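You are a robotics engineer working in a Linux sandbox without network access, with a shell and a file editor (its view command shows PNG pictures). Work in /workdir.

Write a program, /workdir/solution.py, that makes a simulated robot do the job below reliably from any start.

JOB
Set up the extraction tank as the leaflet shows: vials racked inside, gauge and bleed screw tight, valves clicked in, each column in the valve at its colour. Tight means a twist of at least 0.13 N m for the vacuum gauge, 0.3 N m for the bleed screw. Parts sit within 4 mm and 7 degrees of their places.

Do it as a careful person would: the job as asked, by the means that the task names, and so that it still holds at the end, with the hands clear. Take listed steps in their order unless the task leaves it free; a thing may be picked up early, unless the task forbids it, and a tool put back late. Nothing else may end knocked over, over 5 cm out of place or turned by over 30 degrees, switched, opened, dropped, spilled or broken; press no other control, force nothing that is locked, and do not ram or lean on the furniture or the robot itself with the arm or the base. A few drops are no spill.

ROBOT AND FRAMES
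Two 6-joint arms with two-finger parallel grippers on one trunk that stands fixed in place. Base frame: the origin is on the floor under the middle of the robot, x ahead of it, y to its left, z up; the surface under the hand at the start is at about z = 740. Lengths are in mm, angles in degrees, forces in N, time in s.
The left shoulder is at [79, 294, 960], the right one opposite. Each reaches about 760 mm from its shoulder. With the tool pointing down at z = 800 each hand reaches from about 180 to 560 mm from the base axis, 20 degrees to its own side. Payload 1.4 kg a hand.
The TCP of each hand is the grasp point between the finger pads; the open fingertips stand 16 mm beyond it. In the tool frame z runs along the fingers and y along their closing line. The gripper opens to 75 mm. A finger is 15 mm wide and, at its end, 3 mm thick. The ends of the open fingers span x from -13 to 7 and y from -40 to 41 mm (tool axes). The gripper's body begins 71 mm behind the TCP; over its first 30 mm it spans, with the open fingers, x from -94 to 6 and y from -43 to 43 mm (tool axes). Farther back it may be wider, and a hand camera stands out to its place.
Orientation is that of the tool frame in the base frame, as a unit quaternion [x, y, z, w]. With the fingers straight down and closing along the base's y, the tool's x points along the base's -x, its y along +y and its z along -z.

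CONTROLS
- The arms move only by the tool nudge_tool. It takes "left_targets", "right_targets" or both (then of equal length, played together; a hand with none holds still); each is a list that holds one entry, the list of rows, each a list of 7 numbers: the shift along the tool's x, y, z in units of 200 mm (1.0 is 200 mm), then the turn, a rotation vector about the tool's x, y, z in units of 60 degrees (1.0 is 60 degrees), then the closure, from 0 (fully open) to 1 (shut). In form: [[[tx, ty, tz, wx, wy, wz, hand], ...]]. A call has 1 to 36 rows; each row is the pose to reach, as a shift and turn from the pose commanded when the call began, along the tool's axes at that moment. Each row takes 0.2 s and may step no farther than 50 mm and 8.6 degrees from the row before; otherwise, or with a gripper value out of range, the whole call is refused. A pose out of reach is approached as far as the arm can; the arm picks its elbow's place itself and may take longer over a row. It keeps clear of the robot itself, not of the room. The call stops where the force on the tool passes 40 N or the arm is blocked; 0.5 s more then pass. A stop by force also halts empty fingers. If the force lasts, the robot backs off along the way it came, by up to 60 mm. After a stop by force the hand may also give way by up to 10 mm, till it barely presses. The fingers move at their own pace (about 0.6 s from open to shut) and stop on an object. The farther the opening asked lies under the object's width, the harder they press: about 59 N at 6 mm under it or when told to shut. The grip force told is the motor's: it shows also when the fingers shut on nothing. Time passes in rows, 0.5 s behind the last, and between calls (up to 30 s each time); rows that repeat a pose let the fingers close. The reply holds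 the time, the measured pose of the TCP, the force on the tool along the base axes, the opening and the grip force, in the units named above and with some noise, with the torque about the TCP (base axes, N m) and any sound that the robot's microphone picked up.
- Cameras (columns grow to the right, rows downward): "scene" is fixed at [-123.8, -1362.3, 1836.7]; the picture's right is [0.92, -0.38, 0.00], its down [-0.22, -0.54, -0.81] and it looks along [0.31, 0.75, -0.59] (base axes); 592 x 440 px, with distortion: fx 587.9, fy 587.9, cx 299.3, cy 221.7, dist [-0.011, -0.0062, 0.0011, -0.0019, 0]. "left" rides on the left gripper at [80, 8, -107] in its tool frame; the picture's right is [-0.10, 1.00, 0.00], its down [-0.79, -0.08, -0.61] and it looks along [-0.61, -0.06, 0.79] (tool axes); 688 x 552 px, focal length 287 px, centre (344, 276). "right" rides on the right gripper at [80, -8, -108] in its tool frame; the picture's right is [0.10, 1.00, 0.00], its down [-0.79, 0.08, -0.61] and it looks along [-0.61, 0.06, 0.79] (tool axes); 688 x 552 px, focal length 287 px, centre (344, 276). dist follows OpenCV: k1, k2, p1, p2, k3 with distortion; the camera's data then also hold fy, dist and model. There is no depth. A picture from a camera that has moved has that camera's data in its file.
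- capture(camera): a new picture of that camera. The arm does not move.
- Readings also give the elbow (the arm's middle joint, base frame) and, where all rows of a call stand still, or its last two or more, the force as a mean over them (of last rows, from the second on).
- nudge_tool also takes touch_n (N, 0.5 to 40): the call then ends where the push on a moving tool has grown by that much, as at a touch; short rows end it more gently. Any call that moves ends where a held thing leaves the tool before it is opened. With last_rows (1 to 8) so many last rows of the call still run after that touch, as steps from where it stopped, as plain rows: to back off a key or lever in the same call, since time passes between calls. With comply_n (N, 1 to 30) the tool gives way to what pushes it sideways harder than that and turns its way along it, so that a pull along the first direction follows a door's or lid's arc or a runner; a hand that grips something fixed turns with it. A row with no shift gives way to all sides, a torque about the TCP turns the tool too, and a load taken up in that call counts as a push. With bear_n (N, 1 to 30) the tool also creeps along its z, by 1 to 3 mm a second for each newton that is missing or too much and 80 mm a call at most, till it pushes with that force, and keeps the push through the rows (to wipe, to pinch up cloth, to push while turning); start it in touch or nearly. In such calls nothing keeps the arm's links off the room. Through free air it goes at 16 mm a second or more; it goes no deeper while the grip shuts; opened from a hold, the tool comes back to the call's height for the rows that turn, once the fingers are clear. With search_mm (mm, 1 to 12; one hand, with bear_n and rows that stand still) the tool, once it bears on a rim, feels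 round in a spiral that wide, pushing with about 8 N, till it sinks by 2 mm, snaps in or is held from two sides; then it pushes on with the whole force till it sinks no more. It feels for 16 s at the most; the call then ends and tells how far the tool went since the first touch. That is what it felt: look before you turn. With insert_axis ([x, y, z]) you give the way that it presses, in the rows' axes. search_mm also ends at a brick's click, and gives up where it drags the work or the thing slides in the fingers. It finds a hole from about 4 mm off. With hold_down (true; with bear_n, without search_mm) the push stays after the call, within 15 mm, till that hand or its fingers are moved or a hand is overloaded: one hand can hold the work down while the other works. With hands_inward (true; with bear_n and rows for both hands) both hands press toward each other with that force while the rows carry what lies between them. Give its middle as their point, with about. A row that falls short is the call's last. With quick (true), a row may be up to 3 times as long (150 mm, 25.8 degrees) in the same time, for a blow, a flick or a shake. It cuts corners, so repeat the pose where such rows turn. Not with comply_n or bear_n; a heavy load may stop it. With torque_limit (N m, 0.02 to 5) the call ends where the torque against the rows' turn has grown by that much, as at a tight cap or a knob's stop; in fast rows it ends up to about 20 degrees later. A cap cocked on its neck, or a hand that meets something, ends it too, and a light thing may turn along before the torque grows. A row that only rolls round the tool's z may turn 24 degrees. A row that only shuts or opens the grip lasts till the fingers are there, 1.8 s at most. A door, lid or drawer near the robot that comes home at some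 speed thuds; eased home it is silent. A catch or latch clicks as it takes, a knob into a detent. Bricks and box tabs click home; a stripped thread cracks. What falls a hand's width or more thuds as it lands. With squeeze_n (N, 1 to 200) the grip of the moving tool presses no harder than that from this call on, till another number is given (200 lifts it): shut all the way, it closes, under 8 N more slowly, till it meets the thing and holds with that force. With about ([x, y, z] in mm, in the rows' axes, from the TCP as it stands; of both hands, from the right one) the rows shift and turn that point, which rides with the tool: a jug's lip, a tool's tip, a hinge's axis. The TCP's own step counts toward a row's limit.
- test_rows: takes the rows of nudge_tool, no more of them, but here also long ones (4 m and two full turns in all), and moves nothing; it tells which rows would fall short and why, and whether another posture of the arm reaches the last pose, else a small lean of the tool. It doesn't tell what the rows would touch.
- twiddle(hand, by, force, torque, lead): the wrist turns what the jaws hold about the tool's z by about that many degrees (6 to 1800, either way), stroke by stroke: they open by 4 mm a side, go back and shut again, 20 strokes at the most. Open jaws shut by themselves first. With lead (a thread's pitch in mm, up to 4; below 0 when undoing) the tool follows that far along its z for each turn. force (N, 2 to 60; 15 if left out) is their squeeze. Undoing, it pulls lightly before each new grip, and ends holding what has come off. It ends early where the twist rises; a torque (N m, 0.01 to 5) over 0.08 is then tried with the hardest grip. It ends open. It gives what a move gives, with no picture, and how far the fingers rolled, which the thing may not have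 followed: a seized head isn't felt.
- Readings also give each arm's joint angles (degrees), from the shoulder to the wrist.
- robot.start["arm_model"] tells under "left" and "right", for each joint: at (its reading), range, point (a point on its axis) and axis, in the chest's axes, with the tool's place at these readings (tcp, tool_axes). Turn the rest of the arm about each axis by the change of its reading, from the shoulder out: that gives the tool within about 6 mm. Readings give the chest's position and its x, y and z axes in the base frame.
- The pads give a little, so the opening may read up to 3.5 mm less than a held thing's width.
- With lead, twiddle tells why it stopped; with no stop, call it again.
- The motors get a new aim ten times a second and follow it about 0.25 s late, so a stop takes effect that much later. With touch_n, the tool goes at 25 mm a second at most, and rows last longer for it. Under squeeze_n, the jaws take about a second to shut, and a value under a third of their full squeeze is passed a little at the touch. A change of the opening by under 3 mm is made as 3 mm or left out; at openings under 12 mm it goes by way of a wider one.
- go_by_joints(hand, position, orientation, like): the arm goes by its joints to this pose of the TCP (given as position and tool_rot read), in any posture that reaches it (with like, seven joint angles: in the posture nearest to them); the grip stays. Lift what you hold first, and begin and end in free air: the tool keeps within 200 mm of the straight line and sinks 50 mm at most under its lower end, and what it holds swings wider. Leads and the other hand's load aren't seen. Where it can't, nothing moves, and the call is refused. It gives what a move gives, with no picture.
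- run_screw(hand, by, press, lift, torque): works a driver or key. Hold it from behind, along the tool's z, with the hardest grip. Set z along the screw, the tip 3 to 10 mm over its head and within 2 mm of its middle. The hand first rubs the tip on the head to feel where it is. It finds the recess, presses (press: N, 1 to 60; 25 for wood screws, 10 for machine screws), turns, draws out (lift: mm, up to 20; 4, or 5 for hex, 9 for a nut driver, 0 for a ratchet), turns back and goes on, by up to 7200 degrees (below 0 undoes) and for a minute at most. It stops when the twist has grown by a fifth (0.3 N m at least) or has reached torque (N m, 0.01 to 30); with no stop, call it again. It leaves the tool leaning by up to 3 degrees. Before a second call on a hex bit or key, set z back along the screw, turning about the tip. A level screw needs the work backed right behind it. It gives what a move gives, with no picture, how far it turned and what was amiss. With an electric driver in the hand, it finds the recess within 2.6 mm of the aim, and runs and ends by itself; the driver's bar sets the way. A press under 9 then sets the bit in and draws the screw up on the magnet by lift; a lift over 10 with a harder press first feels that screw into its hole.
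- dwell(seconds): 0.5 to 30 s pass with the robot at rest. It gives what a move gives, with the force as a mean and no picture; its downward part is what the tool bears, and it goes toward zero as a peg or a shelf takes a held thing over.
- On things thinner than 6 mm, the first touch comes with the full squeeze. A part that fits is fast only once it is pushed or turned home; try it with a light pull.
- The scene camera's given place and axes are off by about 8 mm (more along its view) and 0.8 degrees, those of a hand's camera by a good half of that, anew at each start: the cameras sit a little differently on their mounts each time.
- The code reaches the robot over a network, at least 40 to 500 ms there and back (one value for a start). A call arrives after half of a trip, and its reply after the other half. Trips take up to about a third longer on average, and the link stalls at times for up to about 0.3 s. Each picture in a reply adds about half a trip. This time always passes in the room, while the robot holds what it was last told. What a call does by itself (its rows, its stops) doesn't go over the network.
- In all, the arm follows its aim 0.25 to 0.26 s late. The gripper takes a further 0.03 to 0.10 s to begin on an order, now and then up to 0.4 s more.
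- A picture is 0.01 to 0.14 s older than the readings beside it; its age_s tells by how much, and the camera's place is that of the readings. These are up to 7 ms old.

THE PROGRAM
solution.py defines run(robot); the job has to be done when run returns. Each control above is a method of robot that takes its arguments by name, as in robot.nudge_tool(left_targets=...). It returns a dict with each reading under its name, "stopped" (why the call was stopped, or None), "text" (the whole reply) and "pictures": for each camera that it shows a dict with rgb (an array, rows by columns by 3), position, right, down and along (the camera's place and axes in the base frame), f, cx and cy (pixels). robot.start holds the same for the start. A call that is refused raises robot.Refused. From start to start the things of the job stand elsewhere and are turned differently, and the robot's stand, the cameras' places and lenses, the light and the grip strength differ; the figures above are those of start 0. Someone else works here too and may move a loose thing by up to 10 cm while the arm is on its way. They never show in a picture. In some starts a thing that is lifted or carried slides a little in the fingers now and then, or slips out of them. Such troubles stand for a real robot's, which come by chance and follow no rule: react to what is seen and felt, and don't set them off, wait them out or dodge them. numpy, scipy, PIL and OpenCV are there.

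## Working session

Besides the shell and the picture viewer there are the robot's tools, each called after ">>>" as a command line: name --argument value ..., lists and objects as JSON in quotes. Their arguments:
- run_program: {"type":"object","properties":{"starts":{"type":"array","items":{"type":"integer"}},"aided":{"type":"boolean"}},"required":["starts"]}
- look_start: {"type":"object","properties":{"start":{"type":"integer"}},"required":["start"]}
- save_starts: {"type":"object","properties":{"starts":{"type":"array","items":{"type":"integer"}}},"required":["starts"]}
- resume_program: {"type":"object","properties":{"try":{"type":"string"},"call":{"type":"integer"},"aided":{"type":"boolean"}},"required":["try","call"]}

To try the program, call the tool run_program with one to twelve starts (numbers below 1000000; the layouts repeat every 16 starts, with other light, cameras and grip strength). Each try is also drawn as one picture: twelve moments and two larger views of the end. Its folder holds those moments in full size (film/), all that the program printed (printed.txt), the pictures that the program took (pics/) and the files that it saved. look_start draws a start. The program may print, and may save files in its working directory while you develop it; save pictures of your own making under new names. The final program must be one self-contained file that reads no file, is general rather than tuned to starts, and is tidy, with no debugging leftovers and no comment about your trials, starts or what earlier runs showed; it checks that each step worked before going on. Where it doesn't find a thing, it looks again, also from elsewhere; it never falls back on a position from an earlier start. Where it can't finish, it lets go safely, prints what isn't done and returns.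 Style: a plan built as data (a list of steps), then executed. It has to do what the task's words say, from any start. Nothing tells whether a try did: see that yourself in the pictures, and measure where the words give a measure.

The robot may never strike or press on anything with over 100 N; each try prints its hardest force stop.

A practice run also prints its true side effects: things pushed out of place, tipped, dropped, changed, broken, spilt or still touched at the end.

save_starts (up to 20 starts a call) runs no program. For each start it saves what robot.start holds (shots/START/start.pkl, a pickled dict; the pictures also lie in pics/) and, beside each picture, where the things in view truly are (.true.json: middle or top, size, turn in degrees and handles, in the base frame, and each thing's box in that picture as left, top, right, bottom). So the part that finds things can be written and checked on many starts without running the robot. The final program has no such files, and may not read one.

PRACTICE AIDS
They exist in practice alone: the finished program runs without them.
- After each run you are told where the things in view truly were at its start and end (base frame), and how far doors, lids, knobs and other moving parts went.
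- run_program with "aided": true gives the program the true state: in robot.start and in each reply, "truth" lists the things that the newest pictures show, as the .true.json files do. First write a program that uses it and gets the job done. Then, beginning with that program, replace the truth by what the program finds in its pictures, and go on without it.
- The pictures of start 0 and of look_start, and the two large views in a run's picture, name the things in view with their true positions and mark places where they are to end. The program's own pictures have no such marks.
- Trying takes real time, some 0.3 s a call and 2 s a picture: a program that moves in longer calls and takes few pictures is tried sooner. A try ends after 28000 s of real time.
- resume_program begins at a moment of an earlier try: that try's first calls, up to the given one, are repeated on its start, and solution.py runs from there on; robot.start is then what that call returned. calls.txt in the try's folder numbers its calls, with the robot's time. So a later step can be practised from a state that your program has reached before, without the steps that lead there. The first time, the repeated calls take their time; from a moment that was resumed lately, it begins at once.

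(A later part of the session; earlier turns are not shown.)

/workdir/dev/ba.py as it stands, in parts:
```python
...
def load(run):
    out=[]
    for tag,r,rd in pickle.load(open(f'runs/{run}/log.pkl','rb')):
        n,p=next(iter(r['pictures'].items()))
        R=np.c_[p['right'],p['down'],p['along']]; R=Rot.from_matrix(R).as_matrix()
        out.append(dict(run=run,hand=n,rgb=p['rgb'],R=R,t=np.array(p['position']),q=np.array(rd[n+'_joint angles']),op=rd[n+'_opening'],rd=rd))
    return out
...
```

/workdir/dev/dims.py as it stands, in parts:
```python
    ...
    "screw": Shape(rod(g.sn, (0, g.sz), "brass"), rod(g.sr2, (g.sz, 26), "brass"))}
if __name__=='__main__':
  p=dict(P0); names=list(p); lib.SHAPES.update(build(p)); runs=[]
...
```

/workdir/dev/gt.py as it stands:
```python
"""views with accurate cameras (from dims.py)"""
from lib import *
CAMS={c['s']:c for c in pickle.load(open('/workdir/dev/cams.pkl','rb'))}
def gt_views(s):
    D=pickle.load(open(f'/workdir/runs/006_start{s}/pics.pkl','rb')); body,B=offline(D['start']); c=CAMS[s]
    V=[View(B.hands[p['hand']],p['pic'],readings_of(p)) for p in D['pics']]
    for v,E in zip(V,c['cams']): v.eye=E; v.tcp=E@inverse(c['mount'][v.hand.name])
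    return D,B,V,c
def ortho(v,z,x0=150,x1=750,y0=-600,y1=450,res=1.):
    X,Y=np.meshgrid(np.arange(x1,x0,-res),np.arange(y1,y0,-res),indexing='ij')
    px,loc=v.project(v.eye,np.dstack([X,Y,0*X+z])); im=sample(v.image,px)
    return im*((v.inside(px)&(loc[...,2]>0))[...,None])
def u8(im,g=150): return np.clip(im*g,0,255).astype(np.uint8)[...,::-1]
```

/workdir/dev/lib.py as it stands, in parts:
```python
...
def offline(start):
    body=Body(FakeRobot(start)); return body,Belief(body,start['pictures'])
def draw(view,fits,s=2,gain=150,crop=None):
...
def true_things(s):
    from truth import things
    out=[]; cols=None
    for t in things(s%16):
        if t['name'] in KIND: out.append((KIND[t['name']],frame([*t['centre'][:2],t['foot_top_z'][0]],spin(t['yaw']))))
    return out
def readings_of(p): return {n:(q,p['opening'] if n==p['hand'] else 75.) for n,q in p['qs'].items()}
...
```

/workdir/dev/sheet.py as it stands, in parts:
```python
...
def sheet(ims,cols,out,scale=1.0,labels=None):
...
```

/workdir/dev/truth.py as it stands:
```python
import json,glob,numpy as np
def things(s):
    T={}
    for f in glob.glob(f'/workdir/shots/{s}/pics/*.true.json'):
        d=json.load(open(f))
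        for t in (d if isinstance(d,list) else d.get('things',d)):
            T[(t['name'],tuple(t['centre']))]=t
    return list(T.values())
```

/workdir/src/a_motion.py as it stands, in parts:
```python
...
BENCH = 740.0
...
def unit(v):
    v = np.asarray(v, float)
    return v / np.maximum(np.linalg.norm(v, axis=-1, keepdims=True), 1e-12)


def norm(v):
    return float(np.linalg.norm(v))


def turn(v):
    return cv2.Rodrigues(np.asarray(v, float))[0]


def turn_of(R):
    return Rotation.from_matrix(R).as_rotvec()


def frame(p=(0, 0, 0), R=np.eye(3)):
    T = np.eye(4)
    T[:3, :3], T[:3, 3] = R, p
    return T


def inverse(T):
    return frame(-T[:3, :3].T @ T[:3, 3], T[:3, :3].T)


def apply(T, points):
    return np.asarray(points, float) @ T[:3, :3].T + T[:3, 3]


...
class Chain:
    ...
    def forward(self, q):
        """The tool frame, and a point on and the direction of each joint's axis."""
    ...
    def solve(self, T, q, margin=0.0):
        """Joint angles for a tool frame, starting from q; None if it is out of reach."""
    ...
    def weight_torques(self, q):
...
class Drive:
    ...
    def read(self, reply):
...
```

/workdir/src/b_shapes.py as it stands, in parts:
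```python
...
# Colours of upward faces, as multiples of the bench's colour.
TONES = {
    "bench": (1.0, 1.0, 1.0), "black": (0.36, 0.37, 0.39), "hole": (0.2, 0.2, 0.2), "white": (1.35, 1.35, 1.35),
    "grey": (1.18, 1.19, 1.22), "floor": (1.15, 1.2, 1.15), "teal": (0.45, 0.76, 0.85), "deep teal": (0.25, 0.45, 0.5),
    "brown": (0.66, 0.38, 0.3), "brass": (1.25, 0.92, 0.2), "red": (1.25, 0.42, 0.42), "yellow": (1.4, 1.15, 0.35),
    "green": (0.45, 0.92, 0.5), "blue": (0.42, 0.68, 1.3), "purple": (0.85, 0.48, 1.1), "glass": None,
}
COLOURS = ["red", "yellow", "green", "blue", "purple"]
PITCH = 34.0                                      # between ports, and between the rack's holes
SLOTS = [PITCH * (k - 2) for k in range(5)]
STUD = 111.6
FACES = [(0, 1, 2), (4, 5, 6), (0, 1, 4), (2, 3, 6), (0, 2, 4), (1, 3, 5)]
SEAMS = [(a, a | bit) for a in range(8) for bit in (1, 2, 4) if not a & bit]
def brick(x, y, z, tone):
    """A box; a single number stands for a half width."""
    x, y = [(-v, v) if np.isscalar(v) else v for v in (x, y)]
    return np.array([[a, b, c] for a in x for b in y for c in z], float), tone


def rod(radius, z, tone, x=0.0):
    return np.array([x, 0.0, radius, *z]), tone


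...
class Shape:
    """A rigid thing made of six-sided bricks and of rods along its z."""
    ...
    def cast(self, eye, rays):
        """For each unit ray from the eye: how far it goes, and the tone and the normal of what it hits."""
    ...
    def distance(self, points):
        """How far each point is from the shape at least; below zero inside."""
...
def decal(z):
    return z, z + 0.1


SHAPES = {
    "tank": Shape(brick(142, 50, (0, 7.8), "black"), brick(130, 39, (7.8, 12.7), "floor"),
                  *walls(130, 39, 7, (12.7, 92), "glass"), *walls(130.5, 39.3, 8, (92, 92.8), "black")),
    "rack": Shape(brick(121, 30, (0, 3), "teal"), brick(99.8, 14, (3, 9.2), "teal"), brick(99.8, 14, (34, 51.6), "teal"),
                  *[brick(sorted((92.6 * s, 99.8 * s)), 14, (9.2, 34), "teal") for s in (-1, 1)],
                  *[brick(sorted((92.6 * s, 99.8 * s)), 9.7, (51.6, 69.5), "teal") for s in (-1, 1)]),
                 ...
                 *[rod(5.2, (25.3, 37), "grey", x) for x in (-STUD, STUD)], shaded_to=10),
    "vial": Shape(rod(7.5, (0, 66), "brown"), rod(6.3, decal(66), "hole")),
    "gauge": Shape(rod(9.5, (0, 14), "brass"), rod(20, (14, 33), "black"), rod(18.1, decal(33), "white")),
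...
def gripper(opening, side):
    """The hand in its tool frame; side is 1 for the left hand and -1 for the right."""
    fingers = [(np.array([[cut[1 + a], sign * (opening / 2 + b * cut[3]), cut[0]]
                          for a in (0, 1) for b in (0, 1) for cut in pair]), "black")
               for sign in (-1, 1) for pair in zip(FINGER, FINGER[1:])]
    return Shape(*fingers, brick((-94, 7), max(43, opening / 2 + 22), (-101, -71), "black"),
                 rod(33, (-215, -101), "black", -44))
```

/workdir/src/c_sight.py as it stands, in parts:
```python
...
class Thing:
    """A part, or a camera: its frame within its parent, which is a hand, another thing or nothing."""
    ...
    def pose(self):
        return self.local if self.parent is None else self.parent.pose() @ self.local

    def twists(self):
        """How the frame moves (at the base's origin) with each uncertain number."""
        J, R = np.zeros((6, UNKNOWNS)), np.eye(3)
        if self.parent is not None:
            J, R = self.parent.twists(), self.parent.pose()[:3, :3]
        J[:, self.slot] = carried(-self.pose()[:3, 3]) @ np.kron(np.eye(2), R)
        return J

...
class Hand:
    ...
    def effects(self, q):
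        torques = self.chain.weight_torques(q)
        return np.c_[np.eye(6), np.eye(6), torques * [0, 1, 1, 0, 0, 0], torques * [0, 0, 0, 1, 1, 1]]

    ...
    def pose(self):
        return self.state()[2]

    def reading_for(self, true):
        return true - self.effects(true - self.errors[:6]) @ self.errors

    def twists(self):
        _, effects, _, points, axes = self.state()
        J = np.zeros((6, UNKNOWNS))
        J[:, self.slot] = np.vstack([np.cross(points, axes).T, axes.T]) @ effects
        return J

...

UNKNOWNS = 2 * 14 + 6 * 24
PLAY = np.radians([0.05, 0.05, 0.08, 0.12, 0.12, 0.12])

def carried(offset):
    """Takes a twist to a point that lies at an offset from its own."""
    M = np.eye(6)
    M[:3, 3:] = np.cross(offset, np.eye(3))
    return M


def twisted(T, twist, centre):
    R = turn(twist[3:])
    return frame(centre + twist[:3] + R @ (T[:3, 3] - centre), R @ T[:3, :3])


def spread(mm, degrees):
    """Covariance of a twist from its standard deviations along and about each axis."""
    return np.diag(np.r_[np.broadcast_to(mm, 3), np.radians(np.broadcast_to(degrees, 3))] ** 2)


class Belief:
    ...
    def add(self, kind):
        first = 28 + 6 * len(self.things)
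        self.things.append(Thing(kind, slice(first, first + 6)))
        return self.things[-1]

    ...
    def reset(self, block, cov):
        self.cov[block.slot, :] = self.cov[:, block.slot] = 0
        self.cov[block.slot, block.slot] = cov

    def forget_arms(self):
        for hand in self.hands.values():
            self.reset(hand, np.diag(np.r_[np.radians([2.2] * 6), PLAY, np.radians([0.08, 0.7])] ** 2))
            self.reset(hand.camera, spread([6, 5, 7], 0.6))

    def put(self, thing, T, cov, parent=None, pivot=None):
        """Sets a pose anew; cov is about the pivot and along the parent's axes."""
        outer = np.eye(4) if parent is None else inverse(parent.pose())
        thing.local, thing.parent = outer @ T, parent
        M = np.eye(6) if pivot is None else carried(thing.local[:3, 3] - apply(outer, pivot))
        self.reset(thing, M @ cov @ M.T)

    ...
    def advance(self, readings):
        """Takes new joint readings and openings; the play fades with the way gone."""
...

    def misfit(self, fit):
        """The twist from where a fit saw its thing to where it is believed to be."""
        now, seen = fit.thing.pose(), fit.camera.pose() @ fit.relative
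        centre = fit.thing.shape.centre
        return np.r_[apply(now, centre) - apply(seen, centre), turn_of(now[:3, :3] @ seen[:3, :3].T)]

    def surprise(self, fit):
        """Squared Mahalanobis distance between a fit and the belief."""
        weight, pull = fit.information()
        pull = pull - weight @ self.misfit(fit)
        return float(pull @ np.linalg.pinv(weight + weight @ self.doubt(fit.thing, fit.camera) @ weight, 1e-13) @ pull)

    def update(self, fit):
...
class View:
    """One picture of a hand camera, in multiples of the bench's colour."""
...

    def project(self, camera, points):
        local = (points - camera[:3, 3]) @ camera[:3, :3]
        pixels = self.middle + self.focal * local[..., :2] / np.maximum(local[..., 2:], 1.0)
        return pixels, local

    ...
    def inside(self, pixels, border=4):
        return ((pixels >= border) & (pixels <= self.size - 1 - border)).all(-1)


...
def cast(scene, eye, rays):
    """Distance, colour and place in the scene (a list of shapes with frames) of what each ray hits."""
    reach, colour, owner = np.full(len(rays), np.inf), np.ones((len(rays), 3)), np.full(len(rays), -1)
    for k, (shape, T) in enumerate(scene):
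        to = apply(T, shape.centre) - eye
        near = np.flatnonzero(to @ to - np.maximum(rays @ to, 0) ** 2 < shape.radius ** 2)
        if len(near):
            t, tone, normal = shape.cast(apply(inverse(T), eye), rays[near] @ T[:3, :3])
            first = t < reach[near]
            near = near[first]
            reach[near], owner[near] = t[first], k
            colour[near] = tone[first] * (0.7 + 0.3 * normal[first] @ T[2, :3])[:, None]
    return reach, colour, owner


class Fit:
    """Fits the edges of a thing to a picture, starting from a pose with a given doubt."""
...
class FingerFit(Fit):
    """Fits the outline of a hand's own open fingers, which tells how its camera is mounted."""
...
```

View /workdir/v/a.png

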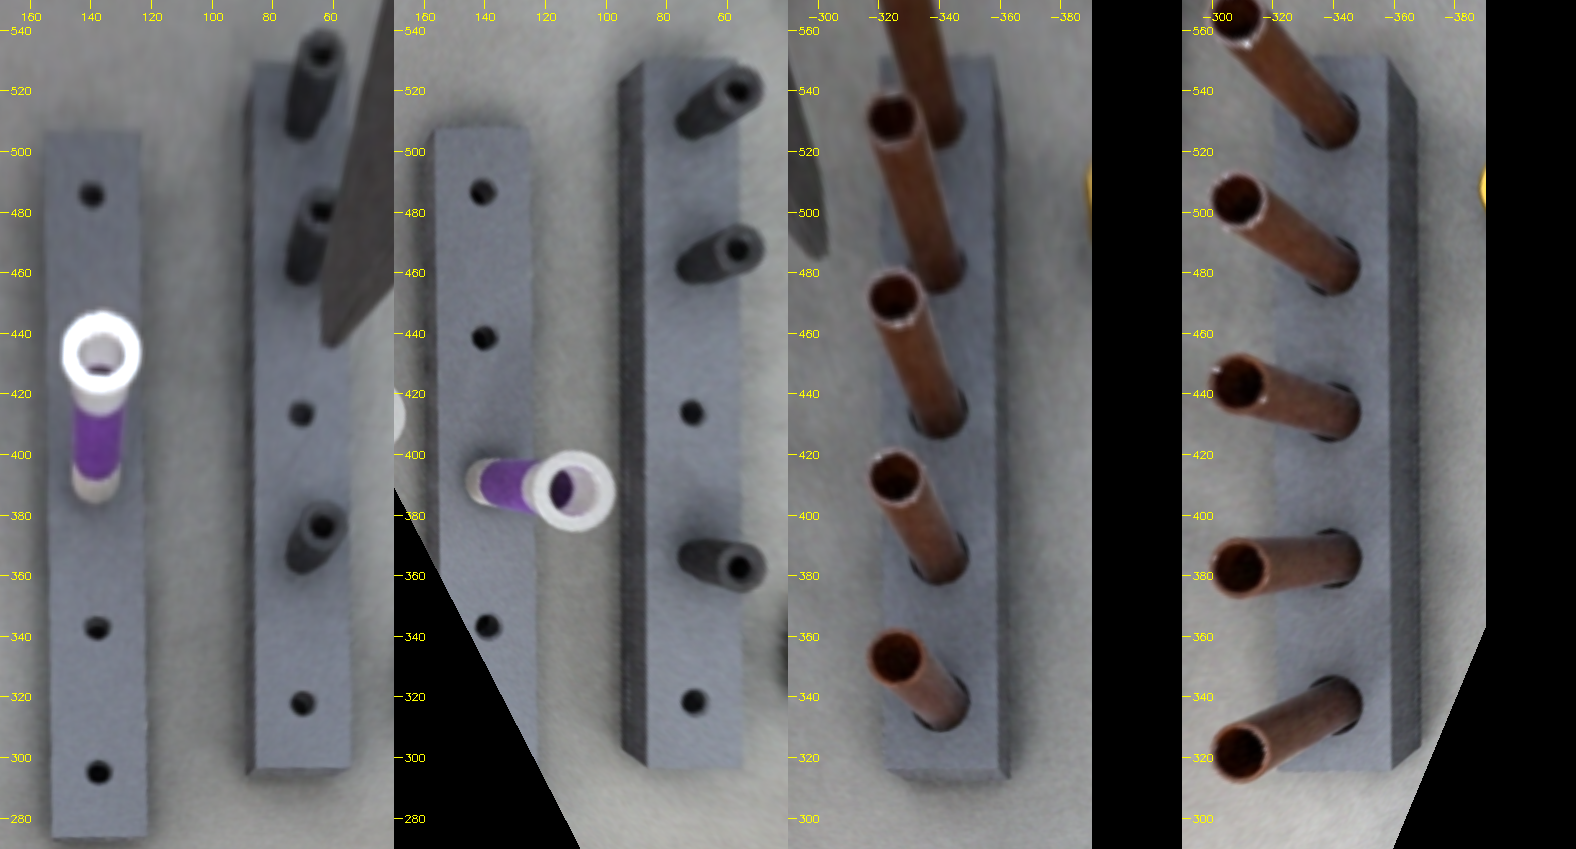

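```bash
cd /workdir; python3 - <<'E'
s=open('src/b_shapes.py').read()
a=s.index('TONES = {'); b=s.index('COLOURS = [')
s=s[:a]+'''TONES = {
    "black": (0.39, 0.4, 0.42), "hole": (0.18, 0.18, 0.18), "white": (1.45, 1.45, 1.47), "grey": (1.22, 1.25, 1.28),
    "floor": (1.06, 1.14, 1.13), "slate": (0.72, 0.78, 0.88), "teal": (0.53, 0.8, 0.95), "brown": (0.64, 0.42, 0.33),
    "brass": (1.2, 0.93, 0.3), "red": (1.21, 0.47, 0.45), "yellow": (1.41, 1.18, 0.39), "green": (0.44, 0.96, 0.57),
    "blue": (0.43, 0.7, 1.33), "purple": (0.81, 0.53, 1.1), "glass": None,
}
'''+s[b:]
s=s.replace('''STUD = 111.6
''','''STORES = [48.0 * (k - 2) for k in range(5)]       # holes of the strips that the small parts come in
STUD = 111.6
''')
s=s.replace('''    "vial": Shape(''','''    "strip": Shape(brick(117, 15.5, (0, 16), "slate"), *[rod(4, decal(16), "hole", x) for x in STORES]),
    "tray": Shape(brick(118, 18.5, (0, 23), "slate")),
    "vial": Shape(''')
open('src/b_shapes.py','w').write(s)
s=open('src/c_sight.py').read()
s=s.replace('UNKNOWNS = 2 * 14 + 6 * 24','UNKNOWNS = 2 * 14 + 6 * 26')
s=s.replace('''    def reading_for(self, true):''','''    def pose_at(self, q):
        return self.chain.forward(q + self.effects(q) @ self.errors)[0]

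    def reading_for(self, true):''')
s=s.replace('''    def project(self, camera, points):''','''    def eye(self):
        """The camera's frame when the picture was taken, by what is now known of the arm."""
        return self.hand.pose_at(self.readings[self.hand.name][0]) @ self.hand.camera.local

    def project(self, camera, points):''')
s=s.replace('(0.7 + 0.3 * normal[first] @ T[2, :3])','(0.67 + 0.33 * normal[first] @ T[2, :3])')
open('src/c_sight.py','w').write(s)
E
cat > src/d_search.py <<'E'

# ---------------------------------------------------------------- finding things

def marks(tone, weight, x=(0,), y=(0,), z=(0,), beside=(0,)):
    """Points of a thing that show a tone (or, with a weight below zero, don't); beside is across the line of sight."""
    points = np.array([[a, b, c, d] for a in x for b in y for c in z for d in beside], float)
    return tone, weight, points


def both(*values):
    return [sign * value for value in values for sign in (-1, 1)]


def block_marks(tone, x, y, z):
    return [marks(tone, 1, both(x - 6, x / 2, x / 5), both(y - 7), [z]),
            marks(tone, -0.6, both(x - 15, x / 3), both(y + 12), [z / 2]), marks(tone, -0.4, both(x + 12), both(6), [z / 2])]


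MARKS = {
    "lid": [marks(colour, 0.2, [x - 5, x + 5], both(28), [12]) for x, colour in zip(SLOTS, COLOURS)],
    "rack": block_marks("teal", 121, 30, 3) + [marks("teal", 0.5, both(85, 51, 17), both(8), [52])],
    "tank": [marks("black", 0.6, both(135, 90, 30), both(45), [7]), marks("black", 0.4, both(126, 80, 30), both(35), [92]),
             marks("floor", 0.4, both(110, 60, 20), both(15), [13]), marks("black", -0.6, both(110, 60, 20), both(15), [13])],
    "strip": block_marks("slate", 117, 15.5, 16),
    "tray": block_marks("slate", 118, 18.5, 23),
    "vial": [marks("brown", 1, z=[30, 45, 58], beside=both(3)), marks("brown", -0.7, z=[30, 45, 58], beside=both(12)),
             marks("brown", -0.2, z=[82])],
    "gauge": [marks("white", 1, both(8), both(8), [33]), marks("black", 0.3, z=[20], beside=both(19)),
              marks("white", -0.7, z=[33], beside=both(23)), marks("white", -0.3, z=[3])],
    "screw": [marks("brass", 1, z=[18, 26], beside=both(7)), marks("brass", -0.7, z=[18, 26], beside=both(18)),
              marks("brass", -0.4, z=[-18, 50])],
    "valve": [marks("black", 1, z=[15, 22, 28], beside=both(2.5)), marks("black", -0.8, z=[15, 22, 28], beside=both(11)),
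              marks("black", -0.25, z=[42]), marks("black", -0.25, z=[3]), marks("white", 0.15, z=[4])],
    **{colour: [marks(colour, 1, z=[29, 38, 47], beside=both(3)), marks(colour, -0.6, z=[29, 47], beside=both(12)),
                marks(colour, -0.4, z=[12, 66]), marks("white", 0.3, z=[16, 62, 68])] for colour in COLOURS},
}
# Ways to rest: tilt in degrees, height of the lowest point, and the height up to which a holder hides the part.
STANDING, LYING, UPSIDE_DOWN = (0, 0, 0), (90, 0, 0), (180, 0, 0)
RESTS = {"vial": [(0, 5, 23), STANDING, LYING], "gauge": [STANDING], "screw": [STANDING],
         "valve": [LYING, (0, 6, 16), STANDING, UPSIDE_DOWN],
         **{colour: [STANDING, (0, 6, 16), LYING, (55, 0, 0), UPSIDE_DOWN] for colour in COLOURS}}


def likeness(image, tone):
    """From 0 to 1: how much each pixel looks like a tone, in light or shade."""
    own = np.log(np.array(TONES[tone], np.float32) + 0.06)
    logs = np.log(image + np.float32(0.06)) - own
    light = logs.mean(-1)
    hue = ((logs - light[..., None]) ** 2).sum(-1) / (0.03 + 0.45 * norm(own - own.mean()) + 0.12 * (tone == "black")) ** 2
    darker, lighter = {"black": (1.5, 0.22), "white": (0.17, 1.0), "slate": (0.5, 0.25), "floor": (0.2, 0.3)}.get(tone, (0.7, 0.4))
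    return np.exp(-0.5 * (hue + (light / np.where(light < 0, darker, lighter)) ** 2))


class Search:
    """Looks for things in several pictures by scoring a great many poses."""

    def __init__(self, belief, views):
        self.belief, self.views = belief, views
        self.eyes = [view.eye() for view in views]
        self.random = np.random.default_rng(0)
        self.maps = {}
        self.covers = [belief.rendering(view) for view in views]

    def map(self, k, tone):
        """Likeness to a tone; not a number where a known thing accounts for that tone."""
        if (k, tone) not in self.maps:
            depth, colour, _ = self.covers[k]
            known = cv2.dilate((np.isfinite(depth) & (likeness(colour, tone) > 0.3)).astype(np.uint8), np.ones((2, 2)))
            like = likeness(self.views[k].image, tone).astype(np.float16)
            like[cv2.resize(known, like.shape[::-1], interpolation=cv2.INTER_NEAREST) > 0] = np.nan
            self.maps[k, tone] = like
        return self.maps[k, tone]

    @staticmethod
    def frames(kind, poses):
        """Places and axes for rows of: x and y of the middle, heading, tilt, lift and hidden height."""
        shape = SHAPES[kind]
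        R = Rotation.from_euler("ZY", poses[:, 2:4], degrees=True).as_matrix()
        lowest = (R[:, 2] @ shape.extremes.T).min(1)
        return np.c_[poses[:, :2] - (R @ shape.centre)[:, :2], BENCH + poses[:, 4] - lowest], R

    def score(self, kind, poses):
        places, R = self.frames(kind, poses)
        total, count = np.zeros(len(poses)), np.zeros(len(poses))
        local = np.vstack([points for _, _, points in MARKS[kind]])
        centres = (places[:, None] + local[:, :3] @ R.transpose(0, 2, 1)).astype(np.float32)
        for k, (view, eye) in enumerate(zip(self.views, self.eyes)):
            beside = unit(np.cross(R[:, :, 2], places - eye[:3, 3])).astype(np.float32)
            pixels, ahead = view.project(eye.astype(np.float32), centres + local[:, 3:].astype(np.float32) * beside[:, None])
            u, v = np.clip(pixels + 0.5, 0, view.size - 1).astype(int).transpose(2, 0, 1)
            shown = view.inside(pixels) & (ahead[..., 2] > 40) & (self.covers[k][0][v // COARSE, u // COARSE] > ahead[..., 2] - 6)
            first, worth, seen = 0, 0, 0
            for tone, weight, points in MARKS[kind]:
                part = slice(first, first + len(points))
                first = part.stop
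                like = self.map(k, tone)[v[:, part], u[:, part]].astype(np.float32)
                valid = shown[:, part] & ~np.isnan(like)
                worth = worth + weight * np.where(valid, like - 0.25, 0).mean(1)
                seen = seen + (weight > 0) * weight * valid.mean(1)
            total += np.maximum(worth, -0.1)
            count += seen
        return total / (count + 0.8)

    def seeds(self, kind, count, zone):
        """Random poses that each bring one of the thing's marks onto a pixel of its tone."""
        poses, rests = [], np.array(RESTS.get(kind, [STANDING]), float)
        for k, (view, eye) in enumerate(zip(self.views, self.eyes)):
            tone, _, points = MARKS[kind][k % 5 if kind == "lid" else 0]
            v, u = np.nonzero((self.map(k, tone) > 0.45) & (cv2.resize(self.covers[k][0], tuple(view.size)) > 130))
            if len(u):
                pick = self.random.integers(len(u), size=4 * count // len(self.views))
                rays = view.rays(eye, np.c_[u[pick], v[pick]])
                tries = np.c_[np.zeros((len(pick), 2)), self.random.uniform(-180, 180, len(pick)),
                              rests[self.random.integers(len(rests), size=len(pick))]]
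                places, R = self.frames(kind, tries)
                mark = places + np.einsum("nij,nj->ni", R, points[self.random.integers(len(points), size=len(pick)), :3])
                reach = (mark[:, 2] - eye[2, 3]) / np.minimum(rays[:, 2], -1e-3)
                tries[:, :2] = eye[:2, 3] + reach[:, None] * rays[:, :2] - mark[:, :2]
                poses.append(tries[zone(tries[:, :2]) & (reach < 650)])
        poses = np.vstack(poses + [np.zeros((0, 6))])
        crowd = np.unique(poses[:, :2] // 12, axis=0, return_inverse=True, return_counts=True)
        return poses[np.argsort(self.random.random(len(poses)) * crowd[2][crowd[1].ravel()] ** 0.7)[:count]]

    def candidates(self, kind, wanted, zone):
        """The best poses at places apart from each other."""
        shape = SHAPES[kind]
        poses = self.seeds(kind, 6000, zone)
        if not len(poses):
            return []
        scores, found = self.score(kind, poses), []
        while len(found) < wanted and len(poses):
            near = np.linalg.norm(poses[:, :2] - poses[scores.argmax(), :2], axis=1) < min(14 + shape.radius / 4, 30)
            best = poses[near][np.argsort(-scores[near])[:10]]
            rests = np.array(RESTS.get(kind, [STANDING]), float)
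            for scatter in (6, 4, 3, 2, 1.2, 0.7):
                tries = best[self.random.integers(len(best), size=250)]
                if scatter > 3 and shape.radius < 60:
                    tries[::2, 2:] = np.c_[self.random.uniform(-180, 180, 125), rests[self.random.integers(len(rests), size=125)]]
                noise = self.random.normal(size=(250, 4)) * scatter * [1, 1, 60 / shape.radius, 30 / shape.radius]
                tries[:, :4] += noise * np.c_[np.ones((250, 3)), tries[:, 3] % 180 > 0]
                tries = np.vstack([best, tries])
                worth = self.score(kind, tries)
                best = tries[np.argsort(-worth)[:10]]
            places, R = self.frames(kind, best[:1])
            found.append((worth.max(), frame(places[0], R[0]), best[0, 5]))
            core = np.abs(apply(inverse(found[-1][1]), np.c_[poses[:, :2], np.full(len(poses), BENCH + 5)]))
            near |= np.linalg.norm(poses[:, :2] - best[0, :2], axis=1) < 13
            near |= (core[:, 0] < 100) & (core[:, 1] < 20) & (shape.radius > 60)
            poses, scores = poses[~near], scores[~near]
        return [candidate for candidate in found if candidate[0] > 0.08]

    def verify(self, kind, T, hidden):
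        """Fits the edges in the nearest pictures; gives the thing and the share of its edges that are there."""
        thing = Thing(kind, None)
        thing.local, thing.sunk_to = T, BENCH + hidden + 1
        doubt, fits = resting_doubt(thing, 3), []
        middle = apply(T, thing.shape.centre)
        for k in np.argsort([norm(eye[:3, 3] - middle) for eye in self.eyes]):
            view = self.views[k]
            self.belief.advance(view.readings)
            fit = Fit(view, thing, thing.local, doubt + self.belief.slack(view.hand, middle), self.belief.scene())
            if fit.amount > 5:
                fits.append(fit)
                if fit.support > 0.5:
                    gain = doubt @ np.linalg.inv(doubt + self.belief.slack(view.hand, middle) + 1e-9 * np.eye(6))
                    thing.local = twisted(thing.local, gain @ fit.moved, apply(thing.local, thing.shape.centre))
                    doubt = doubt - gain @ (doubt - np.linalg.inv(np.linalg.inv(fit.doubt) + fit.weight) @ gain.T)
                    doubt = (doubt + doubt.T) / 2
            if len(fits) == 4:
                break
        return thing, sum(fit.amount * fit.support for fit in fits) / (sum(fit.amount for fit in fits) + 6)

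    def find(self, wanted, zone):
        """For counts of kinds, the best things that don't overlap, each with its worth."""
        rated = []
        for kind, count in wanted.items():
            for score, T, hidden in self.candidates(kind, count + 2 + count // 2, zone):
                thing, support = self.verify(kind, T, hidden)
                thing.score, thing.support = score, support
                rated.append((support + score, thing))
        self.rated = rated
        found = []
        for worth, thing in sorted(rated, key=lambda pair: -pair[0]):
            middle = apply(thing.local, thing.shape.centre)[None]
            apart = all(other.shape.distance(apply(inverse(other.local), middle))[0] > 2 for _, other in found)
            if apart and thing.support > 0.45 and sum(other.kind == thing.kind for _, other in found) < wanted[thing.kind]:
                found.append((worth, thing))
        return found


def resting_doubt(thing, mm):
    """How unsure the pose is of a thing that rests on the bench or in a strip."""
    if abs(thing.pose()[2, 2]) < 0.98:
        return spread([mm, mm, 1.5], [5, 5, 60 * mm / thing.shape.radius])
    if thing.sunk_to > BENCH + 5:
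        return spread([mm, mm, 0.5], [1.5, 1.5, 1])
    return spread([mm, mm, 0.3], [0.15, 0.15, 40 * mm / thing.shape.radius])
E
python3 - <<'E'
s=open('/workdir/src/c_sight.py').read()
s=s.replace('''    def misfit(self, fit):''','''    def slack(self, hand, point):
        """How unsure it is where a point by the known things lies, as a hand's camera sees it."""
        anchors = [thing.twists() for thing in self.known() if thing.parent is None][:1]
        H = carried(point) @ (hand.camera.twists() - sum(anchors))
        return H @ self.cov @ H.T

    def scene(self, without=None):
        return [(thing.shape, thing.pose()) for thing in self.known() + list(self.hands.values()) if thing is not without]

    def rendering(self, view):
        """Coarse pictures of the depth, the colour and the number of the known things in a view."""
        self.advance(view.readings)
        eye = view.hand.camera.pose()
        grid = np.dstack(np.meshgrid(*(np.arange(0, n, COARSE) + (COARSE - 1) / 2 for n in view.size)))
        rays = view.rays(eye, grid.reshape(-1, 2))
        reach, colour, owner = cast(self.scene(), eye[:3, 3], rays)
        depth = (reach * (rays @ eye[:3, 2])).astype(np.float32).reshape(grid.shape[:2])
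        near = cv2.erode(depth, np.ones((5, 5)))
        return np.where(near < 135, near, depth), colour.reshape(*depth.shape, 3).astype(np.float32), owner.reshape(depth.shape)

    def misfit(self, fit):''')
s=s.replace("PLAY = np.radians","COARSE = 4                                        # pixels to one of a rendering\nPLAY = np.radians")
open('/workdir/src/c_sight.py','w').write(s)
E
sed -i 's/v.eye=E/v.E=E/; s/v.project(v.eye,/v.project(v.E,/' dev/gt.py
cat > dev/srch.py <<'E'
from lib import *
import time
from truth import things as truth_things
def zone(p): return (p[:,0]>100)&(p[:,0]<800)&(np.abs(p[:,1]+100)<650)
def adopt(B,t):
    n=B.add(t.kind); n.sunk_to=t.sunk_to; B.put(n,t.local,resting_doubt(t,4),pivot=apply(t.local,t.shape.centre)); return n
def absorb(B,v,first=False):
    B.advance(v.readings); h=v.hand; fits=[]
    f=FingerFit(v,h,h.pose(),B.doubt(h,h.camera),[])
    if f.support>.5: B.update(f)
    for t in B.known():
        f=Fit(v,t,t.pose(),B.doubt(t,h.camera) if first else spread(2,.5)+(t.shape.radius<60)*spread(0,3),B.scene(t))
        if f.amount<(25 if t.shape.radius>60 else 8): continue
        f.sur=B.surprise(f)
        if f.support>.5 and f.sur<40: B.update(f)
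        fits.append(f)
    return fits
def survey(s,verbose=True):
    D=pickle.load(open(f'runs/006_start{s}/pics.pkl','rb')); body,B=offline(D['start'])
    V=[View(B.hands[p['hand']],p['pic'],readings_of(p)) for p in D['pics']]
    def step(wanted,views):
        t0=time.time(); S=Search(B,views); F=S.find(wanted,zone); got=[t for w,t in F]
        if verbose: print(' %.1fs'%(time.time()-t0),' '.join('%s%s%.2f/%.2f'%(t.kind[:3],'*' if t in got else ' ',t.score,t.support) for w,t in sorted(S.rated,key=lambda p:(p[1].kind,-p[0]))))
        return [adopt(B,t) for t in got]
    def replay(first=False):
        B.forget_arms()
        for t in B.known(): B.reset(t,carried(t.local[:3,3]-apply(t.local,t.shape.centre))@resting_doubt(t,25 if first else 6)@carried(t.local[:3,3]-apply(t.local,t.shape.centre)).T)
        return [absorb(B,v,first) for v in V]
    step({'lid':1},[V[1]]); V[0],V[1]=V[1],V[0]; replay(True)
    step({'rack':1,'tank':1,'strip':2,'tray':1},V); replay()
    step({'vial':5,'gauge':1,'screw':1,'valve':5,**{c:1 for c in COLOURS}},V)
    return B,V,replay()
if __name__=='__main__':
  for s in map(int,sys.argv[1:]):
    print('==',s); B,V,F=survey(s); TT=truth_things(s%16); C=np.array([t['centre'] for t in TT])
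    W=[T for k,T in true_things(s) if k=='lid'][0]@inverse(B.known()[0].pose()); o=[]
    for t in B.known():
        c=apply(W@t.pose(),t.shape.centre); d=np.linalg.norm(C-c,axis=1).min()
        o.append('%s:%.1f'%(t.kind[:3],d) if d<15 else '%s(%d,%d,%d)'%(t.kind[:3],*c))
    print(' off',(apply(W,B.known()[0].pose()[:3,3])-B.known()[0].pose()[:3,3]).round(1),' '.join(o))
    pickle.dump([(t.kind,t.local,t.sunk_to) for t in B.known()],open(f'dev/found{s}.pkl','wb'))
    if len(sys.argv)==2: sheet([draw(V[j],F[j]) for j in (2,3)],1,'v/a.png')
E
python3 dev/srch.py 0
```

```text
== 0
 0.1s 
 3.5s str*0.21/0.57 str 0.15/0.28 str 0.18/0.13 str 0.17/0.12 str 0.17/0.11 tan*0.29/0.85 tan 0.33/0.79 tan 0.19/0.28 tra 0.21/0.15 tra 0.21/0.11 tra 0.18/0.14
 5.9s blu 0.13/0.38 blu 0.11/0.18 blu 0.12/0.15 gau 0.17/0.25 gau 0.16/0.23 gau 0.15/0.22 gre*0.32/0.50 gre 0.37/0.34 gre 0.25/0.31 pur*0.14/0.50 pur 0.12/0.40 red 0.33/0.29 red 0.24/0.27 red 0.13/0.31 scr 0.25/0.24 scr 0.18/0.18 scr 0.18/0.14 val 1.80/0.39 val 1.77/0.25 val 1.41/0.33 val 1.43/0.13 val 1.11/0.42 val 1.43/0.03 val 1.44/0.00 val 0.95/0.43 val 0.94/0.29 via*0.26/0.76 via 0.33/0.65 via*0.30/0.46 via 0.21/0.34 via 0.22/0.31 via 0.21/0.30 via 0.17/0.23 via 0.14/0.16 via 0.14/0.11 yel 0.23/0.37 yel 0.33/0.18 yel 0.24/0.13
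 off [-118.9   45.9   -0.7] tan(469,-125,786) str(667,-335,747) via(525,43,774) gre(617,-162,751) via(467,-36,746) pur(370,-43,765)
```

```bash
cd /workdir; cat > dev/t.py <<'E'
from srch import *
s=int(sys.argv[1]); j=int(sys.argv[2])
D=pickle.load(open(f'runs/006_start{s}/pics.pkl','rb')); body,B=offline(D['start'])
V=[View(B.hands[p['hand']],p['pic'],readings_of(p)) for p in D['pics']]
v=V[j]; absorb(B,v); S=Search(B,[v]); ims=[np.clip(v.image*150,0,255).astype(np.uint8)[::-1,::-1,::-1]]
m=cv2.resize(S.covers[0][0],(688,552),interpolation=0)[::-1,::-1]<135; ims[0]=ims[0].copy(); ims[0][m,2]=150
N=sys.argv[3:]
for t in N: ims.append(cv2.cvtColor((np.nan_to_num(S.map(0,t).astype(float),nan=.2)*255).astype(np.uint8)[::-1,::-1],cv2.COLOR_GRAY2BGR))
sheet(ims,3,'v/a.png',.7,['']+N)
E
python3 dev/t.py 0 1 red black white slate floor teal brown yellow
```

```text
(no output)
```

View /workdir/v/a.png

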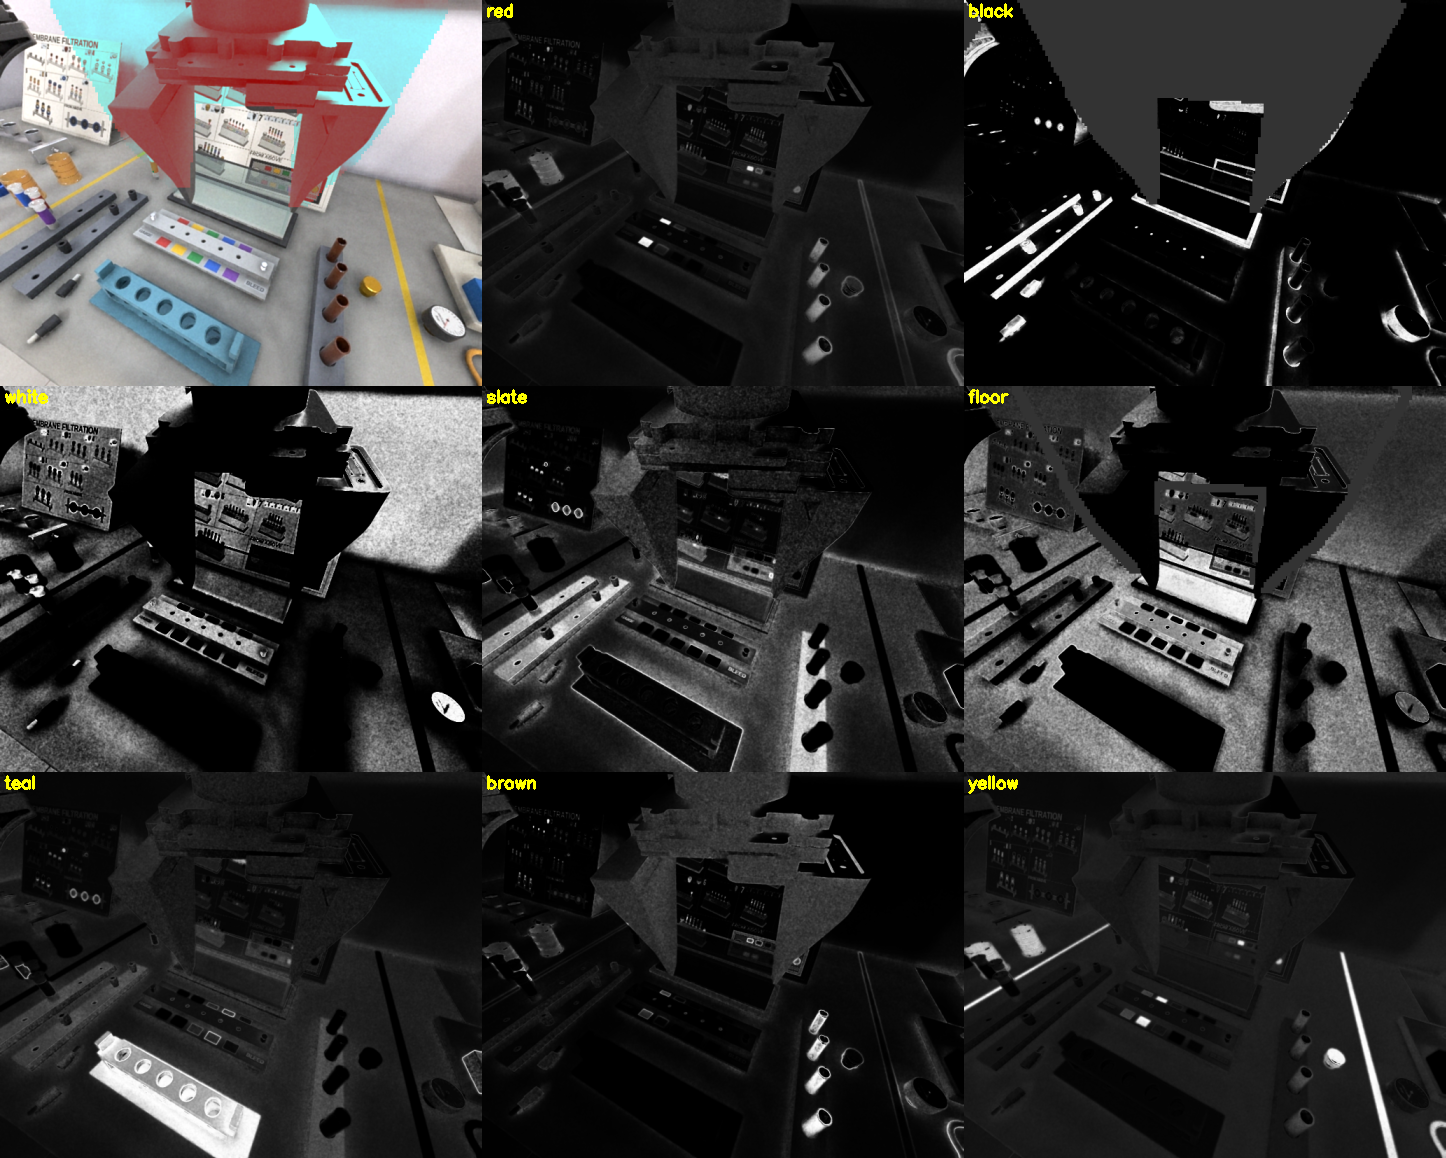

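```bash
cd /workdir; python3 - <<'E'
s=open('src/d_search.py').read()
s=s.replace("(cv2.resize(self.covers[k][0], tuple(view.size)) > 130))","(enlarged(self.covers[k][0]) > 130))")
s=s.replace("like[cv2.resize(known, like.shape[::-1], interpolation=cv2.INTER_NEAREST) > 0]","like[enlarged(known) > 0]")
s=s.replace("np.where(valid, like - 0.25, 0)","np.where(valid, like - 0.25 * (weight > 0), 0)")
s=s.replace("0.03 + 0.45 * norm","0.035 + 0.36 * norm")
s=s.replace('''class Search:''','''def enlarged(coarse):
    return cv2.resize(coarse, None, fx=COARSE, fy=COARSE, interpolation=cv2.INTER_NEAREST)


class Search:''')
s=s.replace('''marks("white", -0.3, z=[3])]''','''marks("black", -0.2, z=[20], beside=both(27))]''')
open('src/d_search.py','w').write(s)
s=open('src/b_shapes.py').read()
s=s.replace('''(-101, -71), "black"),
''','''(-101, -71), "black"),
                 brick((-80, 2), opening / 2 + 1, (-71, -62), "black"),
''')
open('src/b_shapes.py','w').write(s)
E
python3 dev/srch.py 0 1 2
```

```text
== 0
 0.3s lid*0.41/0.83 lid 0.14/0.38 lid 0.15/0.34
 3.6s rac*0.39/0.63 rac 0.37/0.63 rac 0.20/0.18 str*0.15/0.54 str*0.09/0.53 str 0.11/0.25 tan*0.31/0.72 tan 0.18/0.46 tan 0.15/0.42
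 6.3s blu*0.35/0.79 blu 0.39/0.45 blu 0.27/0.17 gau*0.42/0.88 gau 0.19/0.30 gau 0.26/0.21 gre*0.17/0.70 gre 0.31/0.39 gre 0.22/0.42 pur*0.40/0.47 pur 0.35/0.44 pur 0.36/0.38 red*0.27/0.88 red 0.20/0.41 red 0.22/0.37 scr*0.29/0.79 scr 0.24/0.19 scr 0.30/0.11 val*0.37/0.90 val*0.32/0.92 val*0.46/0.76 val*0.36/0.65 val*0.31/0.69 val 0.34/0.40 val 0.30/0.32 val 0.32/0.27 val 0.25/0.09 via*0.34/0.78 via*0.36/0.68 via*0.39/0.63 via 0.36/0.66 via*0.34/0.65 via*0.31/0.63 via 0.31/0.63 via 0.15/0.27 via 0.09/0.17 yel 0.26/0.23 yel 0.28/0.18 yel 0.22/0.18
 off [ 14.9 -28.6  -0. ] lid:0.5 tan:5.0 rac(348,-179,774) str(409,119,747) str(413,70,747) gau(489,-519,755) val(462,70,761) val(510,70,761) val(330,21,746) red:1.6 blu:1.4 via(529,-370,777) scr(508,-432,752) via(485,-373,773) via(436,-374,773) val(367,68,755) val:0.3 via(388,-375,773) via(341,-376,772) pur(434,-227,749) gre:1.3
== 1
 0.4s lid*0.38/0.87 lid 0.13/0.17 lid 0.15/0.13
 3.5s rac*0.46/0.66 rac 0.32/0.28 rac 0.24/0.23 str*0.23/0.68 str*0.15/0.75 tan*0.35/0.89 tan 0.18/0.16 tan 0.16/0.05 tra 0.12/0.49
 6.2s blu*0.37/0.50 blu 0.28/0.19 blu 0.29/0.16 gau*0.41/0.92 gau 0.15/0.20 gau 0.12/0.09 gre*0.25/0.74 gre 0.24/0.74 gre 0.22/0.61 pur*0.20/0.64 pur 0.10/0.50 red*0.29/0.50 red 0.17/0.38 red 0.24/0.28 scr*0.30/0.79 scr 0.20/0.23 scr 0.09/0.10 val*0.58/0.93 val*0.52/0.93 val*0.46/0.94 val*0.43/0.91 val*0.39/0.94 val 0.21/0.38 val 0.22/0.33 val 0.18/0.30 val 0.24/0.12 via*0.46/0.88 via 0.46/0.88 via*0.47/0.83 via*0.55/0.69 via*0.51/0.71 via*0.38/0.82 via 0.44/0.73 via 0.20/0.27 via 0.13/0.32 yel*0.23/0.70 yel 0.25/0.32 yel 0.26/0.20
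 off [ -8.  -14.6  -0.1] lid:0.5 tan:1.2 rac:1.4 str(462,42,746) str(499,-10,746) val(595,-15,760) val:2.0 val(526,-60,745) val(368,-77,745) via:2.0 val(485,-46,745) gau:2.3 via:2.0 via:3.2 via:3.0 via:2.4 scr:2.7 gre:3.0 yel:2.5 blu:10.1 pur:3.0 red:11.7
== 2
 0.4s lid*0.39/0.84 lid 0.15/0.42 lid 0.18/0.16
 3.6s rac*0.43/0.48 rac 0.28/0.28 rac 0.16/0.11 str*0.13/0.75 str 0.09/0.38 tan*0.25/0.74 tan 0.20/0.21 tan 0.17/0.17
 6.8s blu*0.38/0.86 blu 0.34/0.30 blu 0.31/0.21 gau*0.39/0.95 gau 0.29/0.23 gau 0.26/0.17 gre*0.37/0.88 gre 0.34/0.41 gre 0.36/0.36 pur*0.39/0.84 pur 0.35/0.48 pur 0.29/0.40 red*0.29/0.56 red 0.25/0.48 red 0.29/0.38 scr 0.34/0.14 scr 0.35/0.13 scr 0.23/0.24 val*0.36/0.91 val*0.27/0.81 val*0.26/0.56 val 0.29/0.41 val 0.22/0.36 val 0.32/0.23 val 0.37/0.09 val 0.16/0.28 val 0.25/0.17 via*0.32/0.82 via 0.40/0.71 via*0.38/0.69 via*0.40/0.62 via*0.38/0.62 via 0.40/0.60 via*0.34/0.64 via 0.12/0.21 via 0.10/0.07 yel 0.34/0.33 yel 0.27/0.16 yel 0.23/0.10
 off [15.3 -5.3  0.7] lid:0.5 tan:0.5 rac:1.5 str(316,243,747) gau:3.1 val(474,164,746) gre:3.1 blu:4.2 pur:3.2 via:2.9 val(268,170,757) via:4.7 via:2.8 via:3.9 via:4.3 red:14.5 val(401,127,748)
```

```bash
cd /workdir; cat > dev/t.py <<'E'
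from gt import *
from scipy.optimize import least_squares
R=[]
for s in CAMS:
    D,B,V,c=gt_views(s)
    for n,h in B.hands.items():
        m0=h.camera.local.copy(); J=[j for j,v in enumerate(V) if v.hand is h]
        # mount from fingers alone
        for j in J:
            B.advance(V[j].readings); f=FingerFit(V[j],h,h.pose(),B.doubt(h,h.camera),[]); B.update(f)
        R.append(dict(s=s,n=n,h=h,m=h.camera.local.copy(),m0=m0,q=[V[j].readings[n][0] for j in J],E=[V[j].E for j in J],cov=[c['cov'][j] for j in J],way=[D['pics'][j]['way'] for j in J],tq=[h.chain.weight_torques(V[j].readings[n][0]) for j in J],chest=D['start']['chest position'],ax=D['start']['chest axes']))
    print(s,D['start']['chest position'],np.round(D['start']['chest axes'],4).tolist())
print('sd cams',np.mean([np.sqrt(np.diag(c))*[1,1,1,57,57,57] for r in R for c in r['cov']],0))
def run(name,feat,sig,glob=0):
    tot=[];P=[]
    def res(p,r,g):
        out=[]
        for q,E,C,w,tq in zip(r['q'],r['E'],r['cov'],r['way'],r['tq']):
            k=len(p)-12; dq=p[:6]+(feat(q,w,tq)@p[12:] if k else 0)
            T=r['h'].chain.forward(q+dq)[0]@frame(p[6:9],turn(p[9:12]))@r['m']
            e=np.r_[T[:3,3]-E[:3,3],turn_of(T[:3,:3]@E[:3,:3].T)]
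            out.append(np.linalg.solve(np.linalg.cholesky(C+spread(.15,.03)),e))
        return np.r_[np.concatenate(out),p/np.r_[[.04]*6,[MM]*3,[.005]*3,sig]]
    for r in R:
        o=least_squares(res,np.zeros(12+len(sig)),args=(r,0),x_scale=np.r_[[.04]*6,[1]*3,[.005]*3,sig]); P.append(o.x)
        H=o.jac.T@o.jac; tot.append((2*o.cost,np.linalg.slogdet(H)[1]+2*np.log(np.r_[[.04]*6,[MM]*3,[.005]*3,sig]).sum()))
    P=np.array(P); t=np.array(tot); print(name,'chi2',t[:,0].mean().round(1),'-2logL',t.sum(1).mean().round(1),'\n  off',np.degrees(P[:,:6]).mean(0),np.degrees(P[:,:6]).std(0),'\n  mount',P[:,6:9].mean(0),P[:,6:9].std(0),np.degrees(P[:,9:12]).mean(0),np.degrees(P[:,9:12]).std(0),'\n  x',np.degrees(P[:,12:]).mean(0),np.degrees(P[:,12:]).std(0))
MM=1.
run('offsets',None,[])
run('sag2',lambda q,w,t:np.c_[t*[0,1,1,0,0,0],t*[0,0,0,1,1,1]],np.radians([.1,1]))
run('sag5',lambda q,w,t:np.diag(t)[:,1:5],np.radians([.1,.1,1,1]))
run('sag2+way',lambda q,w,t:np.c_[t*[0,1,1,0,0,0],t*[0,0,0,1,1,1],np.diag(w)],np.radians([.1,1]+[.15]*6))
run('sag2+sign',lambda q,w,t:np.c_[t*[0,1,1,0,0,0],t*[0,0,0,1,1,1],np.diag(np.tanh(t/.1))[:,3:]],np.radians([.1,1]+[.3]*3))
run('sag2+gain',lambda q,w,t:np.c_[t*[0,1,1,0,0,0],t*[0,0,0,1,1,1],np.diag(q-np.radians([0,30,80,60,90,0]))],np.radians([.1,1]+[.5]*6))
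E
python3 dev/t.py
```

```text
0 [-0.1, -0.2, 959.9] [[1.0, 0.0004, 0.0], [-0.0004, 1.0, 0.0], [0.0, 0.0, 1.0]]
1 [-0.1, 0.0, 960.0] [[1.0, 0.0, 0.0], [0.0, 1.0, 0.0], [0.0, 0.0, 1.0]]
2 [-0.1, 0.1, 960.0] [[1.0, 0.0, 0.0], [0.0, 1.0, 0.0], [0.0, 0.0, 1.0]]
3 [0.1, 0.0, 959.9] [[1.0, 0.0004, 0.0], [-0.0004, 1.0, 0.0], [0.0, 0.0, 1.0]]
5 [-0.1, 0.3, 959.9] [[1.0, 0.0004, 0.0], [-0.0004, 1.0, 0.0], [0.0, 0.0, 1.0]]
7 [-0.0, 0.2, 960.0] [[1.0, 0.0, 0.0], [0.0, 1.0, 0.0], [0.0, 0.0, 1.0]]
8 [-0.1, 0.0, 960.0] [[1.0, 0.0, 0.0], [0.0, 1.0, 0.0], [0.0, 0.0, 1.0]]
10 [0.2, 0.1, 960.0] [[1.0, 0.0004, 0.0], [-0.0004, 1.0, 0.0], [0.0, 0.0, 1.0]]
11 [0.1, -0.1, 960.0] [[1.0, 0.0004, 0.0], [-0.0004, 1.0, 0.0], [0.0, 0.0, 1.0]]
sd cams [0.93 0.94 1.03 0.15 0.17 0.13]
offsets chi2 324.0 -2logL 383.6 
  off [ 0.33  0.92 -0.4   0.24  0.83  1.75] [1.43 1.44 1.89 2.39 1.29 2.45] 
  mount [-0.45  0.29  0.85] [2.18 0.87 2.28] [ 0.02  0.6  -0.03] [0.95 0.26 0.06] 
  x [] []
sag2 chi2 269.2 -2logL 334.9 
  off [ 0.35  1.62 -0.53  0.28  0.95  1.77] [1.43 3.07 2.27 2.67 1.34 2.48] 
  mount [-0.19  0.42  0.82] [1.68 0.81 2.13] [ 0.12  0.44 -0.04] [0.77 0.26 0.06] 
  x [-0.05  0.46] [0.11 0.9 ]
sag5 chi2 259.5 -2logL 326.3 
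  off [ 0.34  1.54 -0.86  0.48  0.97  1.77] [1.44 3.04 2.56 2.59 1.35 2.49] 
  mount [-0.38  0.21  0.86] [1.43 1.03 1.61] [ 0.13  0.4  -0.03] [0.76 0.25 0.07] 
  x [-0.04  0.01  0.21  1.18] [0.11 0.09 0.89 1.47]
sag2+way chi2 134.0 -2logL 216.8 
  off [ 0.42  1.44 -0.32  0.15  1.05  1.76] [1.37 2.77 1.96 2.47 1.34 2.43] 
  mount [-0.33 -0.05  1.19] [1.79 0.88 1.73] [ 0.08  0.54 -0.01] [0.72 0.28 0.06] 
  x [-0.05  0.44 -0.14 -0.06 -0.06  0.01  0.01 -0.12] [0.1  0.88 0.14 0.15 0.09 0.13 0.16 0.14]
sag2+sign chi2 253.2 -2logL 321.0 
  off [ 0.33  1.53 -0.6   0.49  0.97  1.77] [1.44 3.07 2.22 2.53 1.35 2.49] 
  mount [-0.82  0.12  1.24] [1.44 1.11 1.58] [ 0.13  0.28 -0.02] [0.76 0.3  0.07] 
  x [-0.04  0.47  0.01  0.27 -0.  ] [0.11 0.95 0.04 0.33 0.  ]
sag2+gain chi2 153.5 -2logL 229.7 
  off [ 0.62  1.2  -0.31 -0.04  1.03  1.76] [1.39 2.88 2.13 2.44 1.36 2.48] 
  mount [-0.31 -0.31  0.33] [0.86 1.14 0.66] [0.1  0.46 0.  ] [0.69 0.21 0.06] 
  x [-0.03  0.62 -0.77 -0.23 -0.02  0.47 -0.41 -0.36] [0.12 0.91 0.87 0.43 0.57 0.44 0.53 0.4 ]
```

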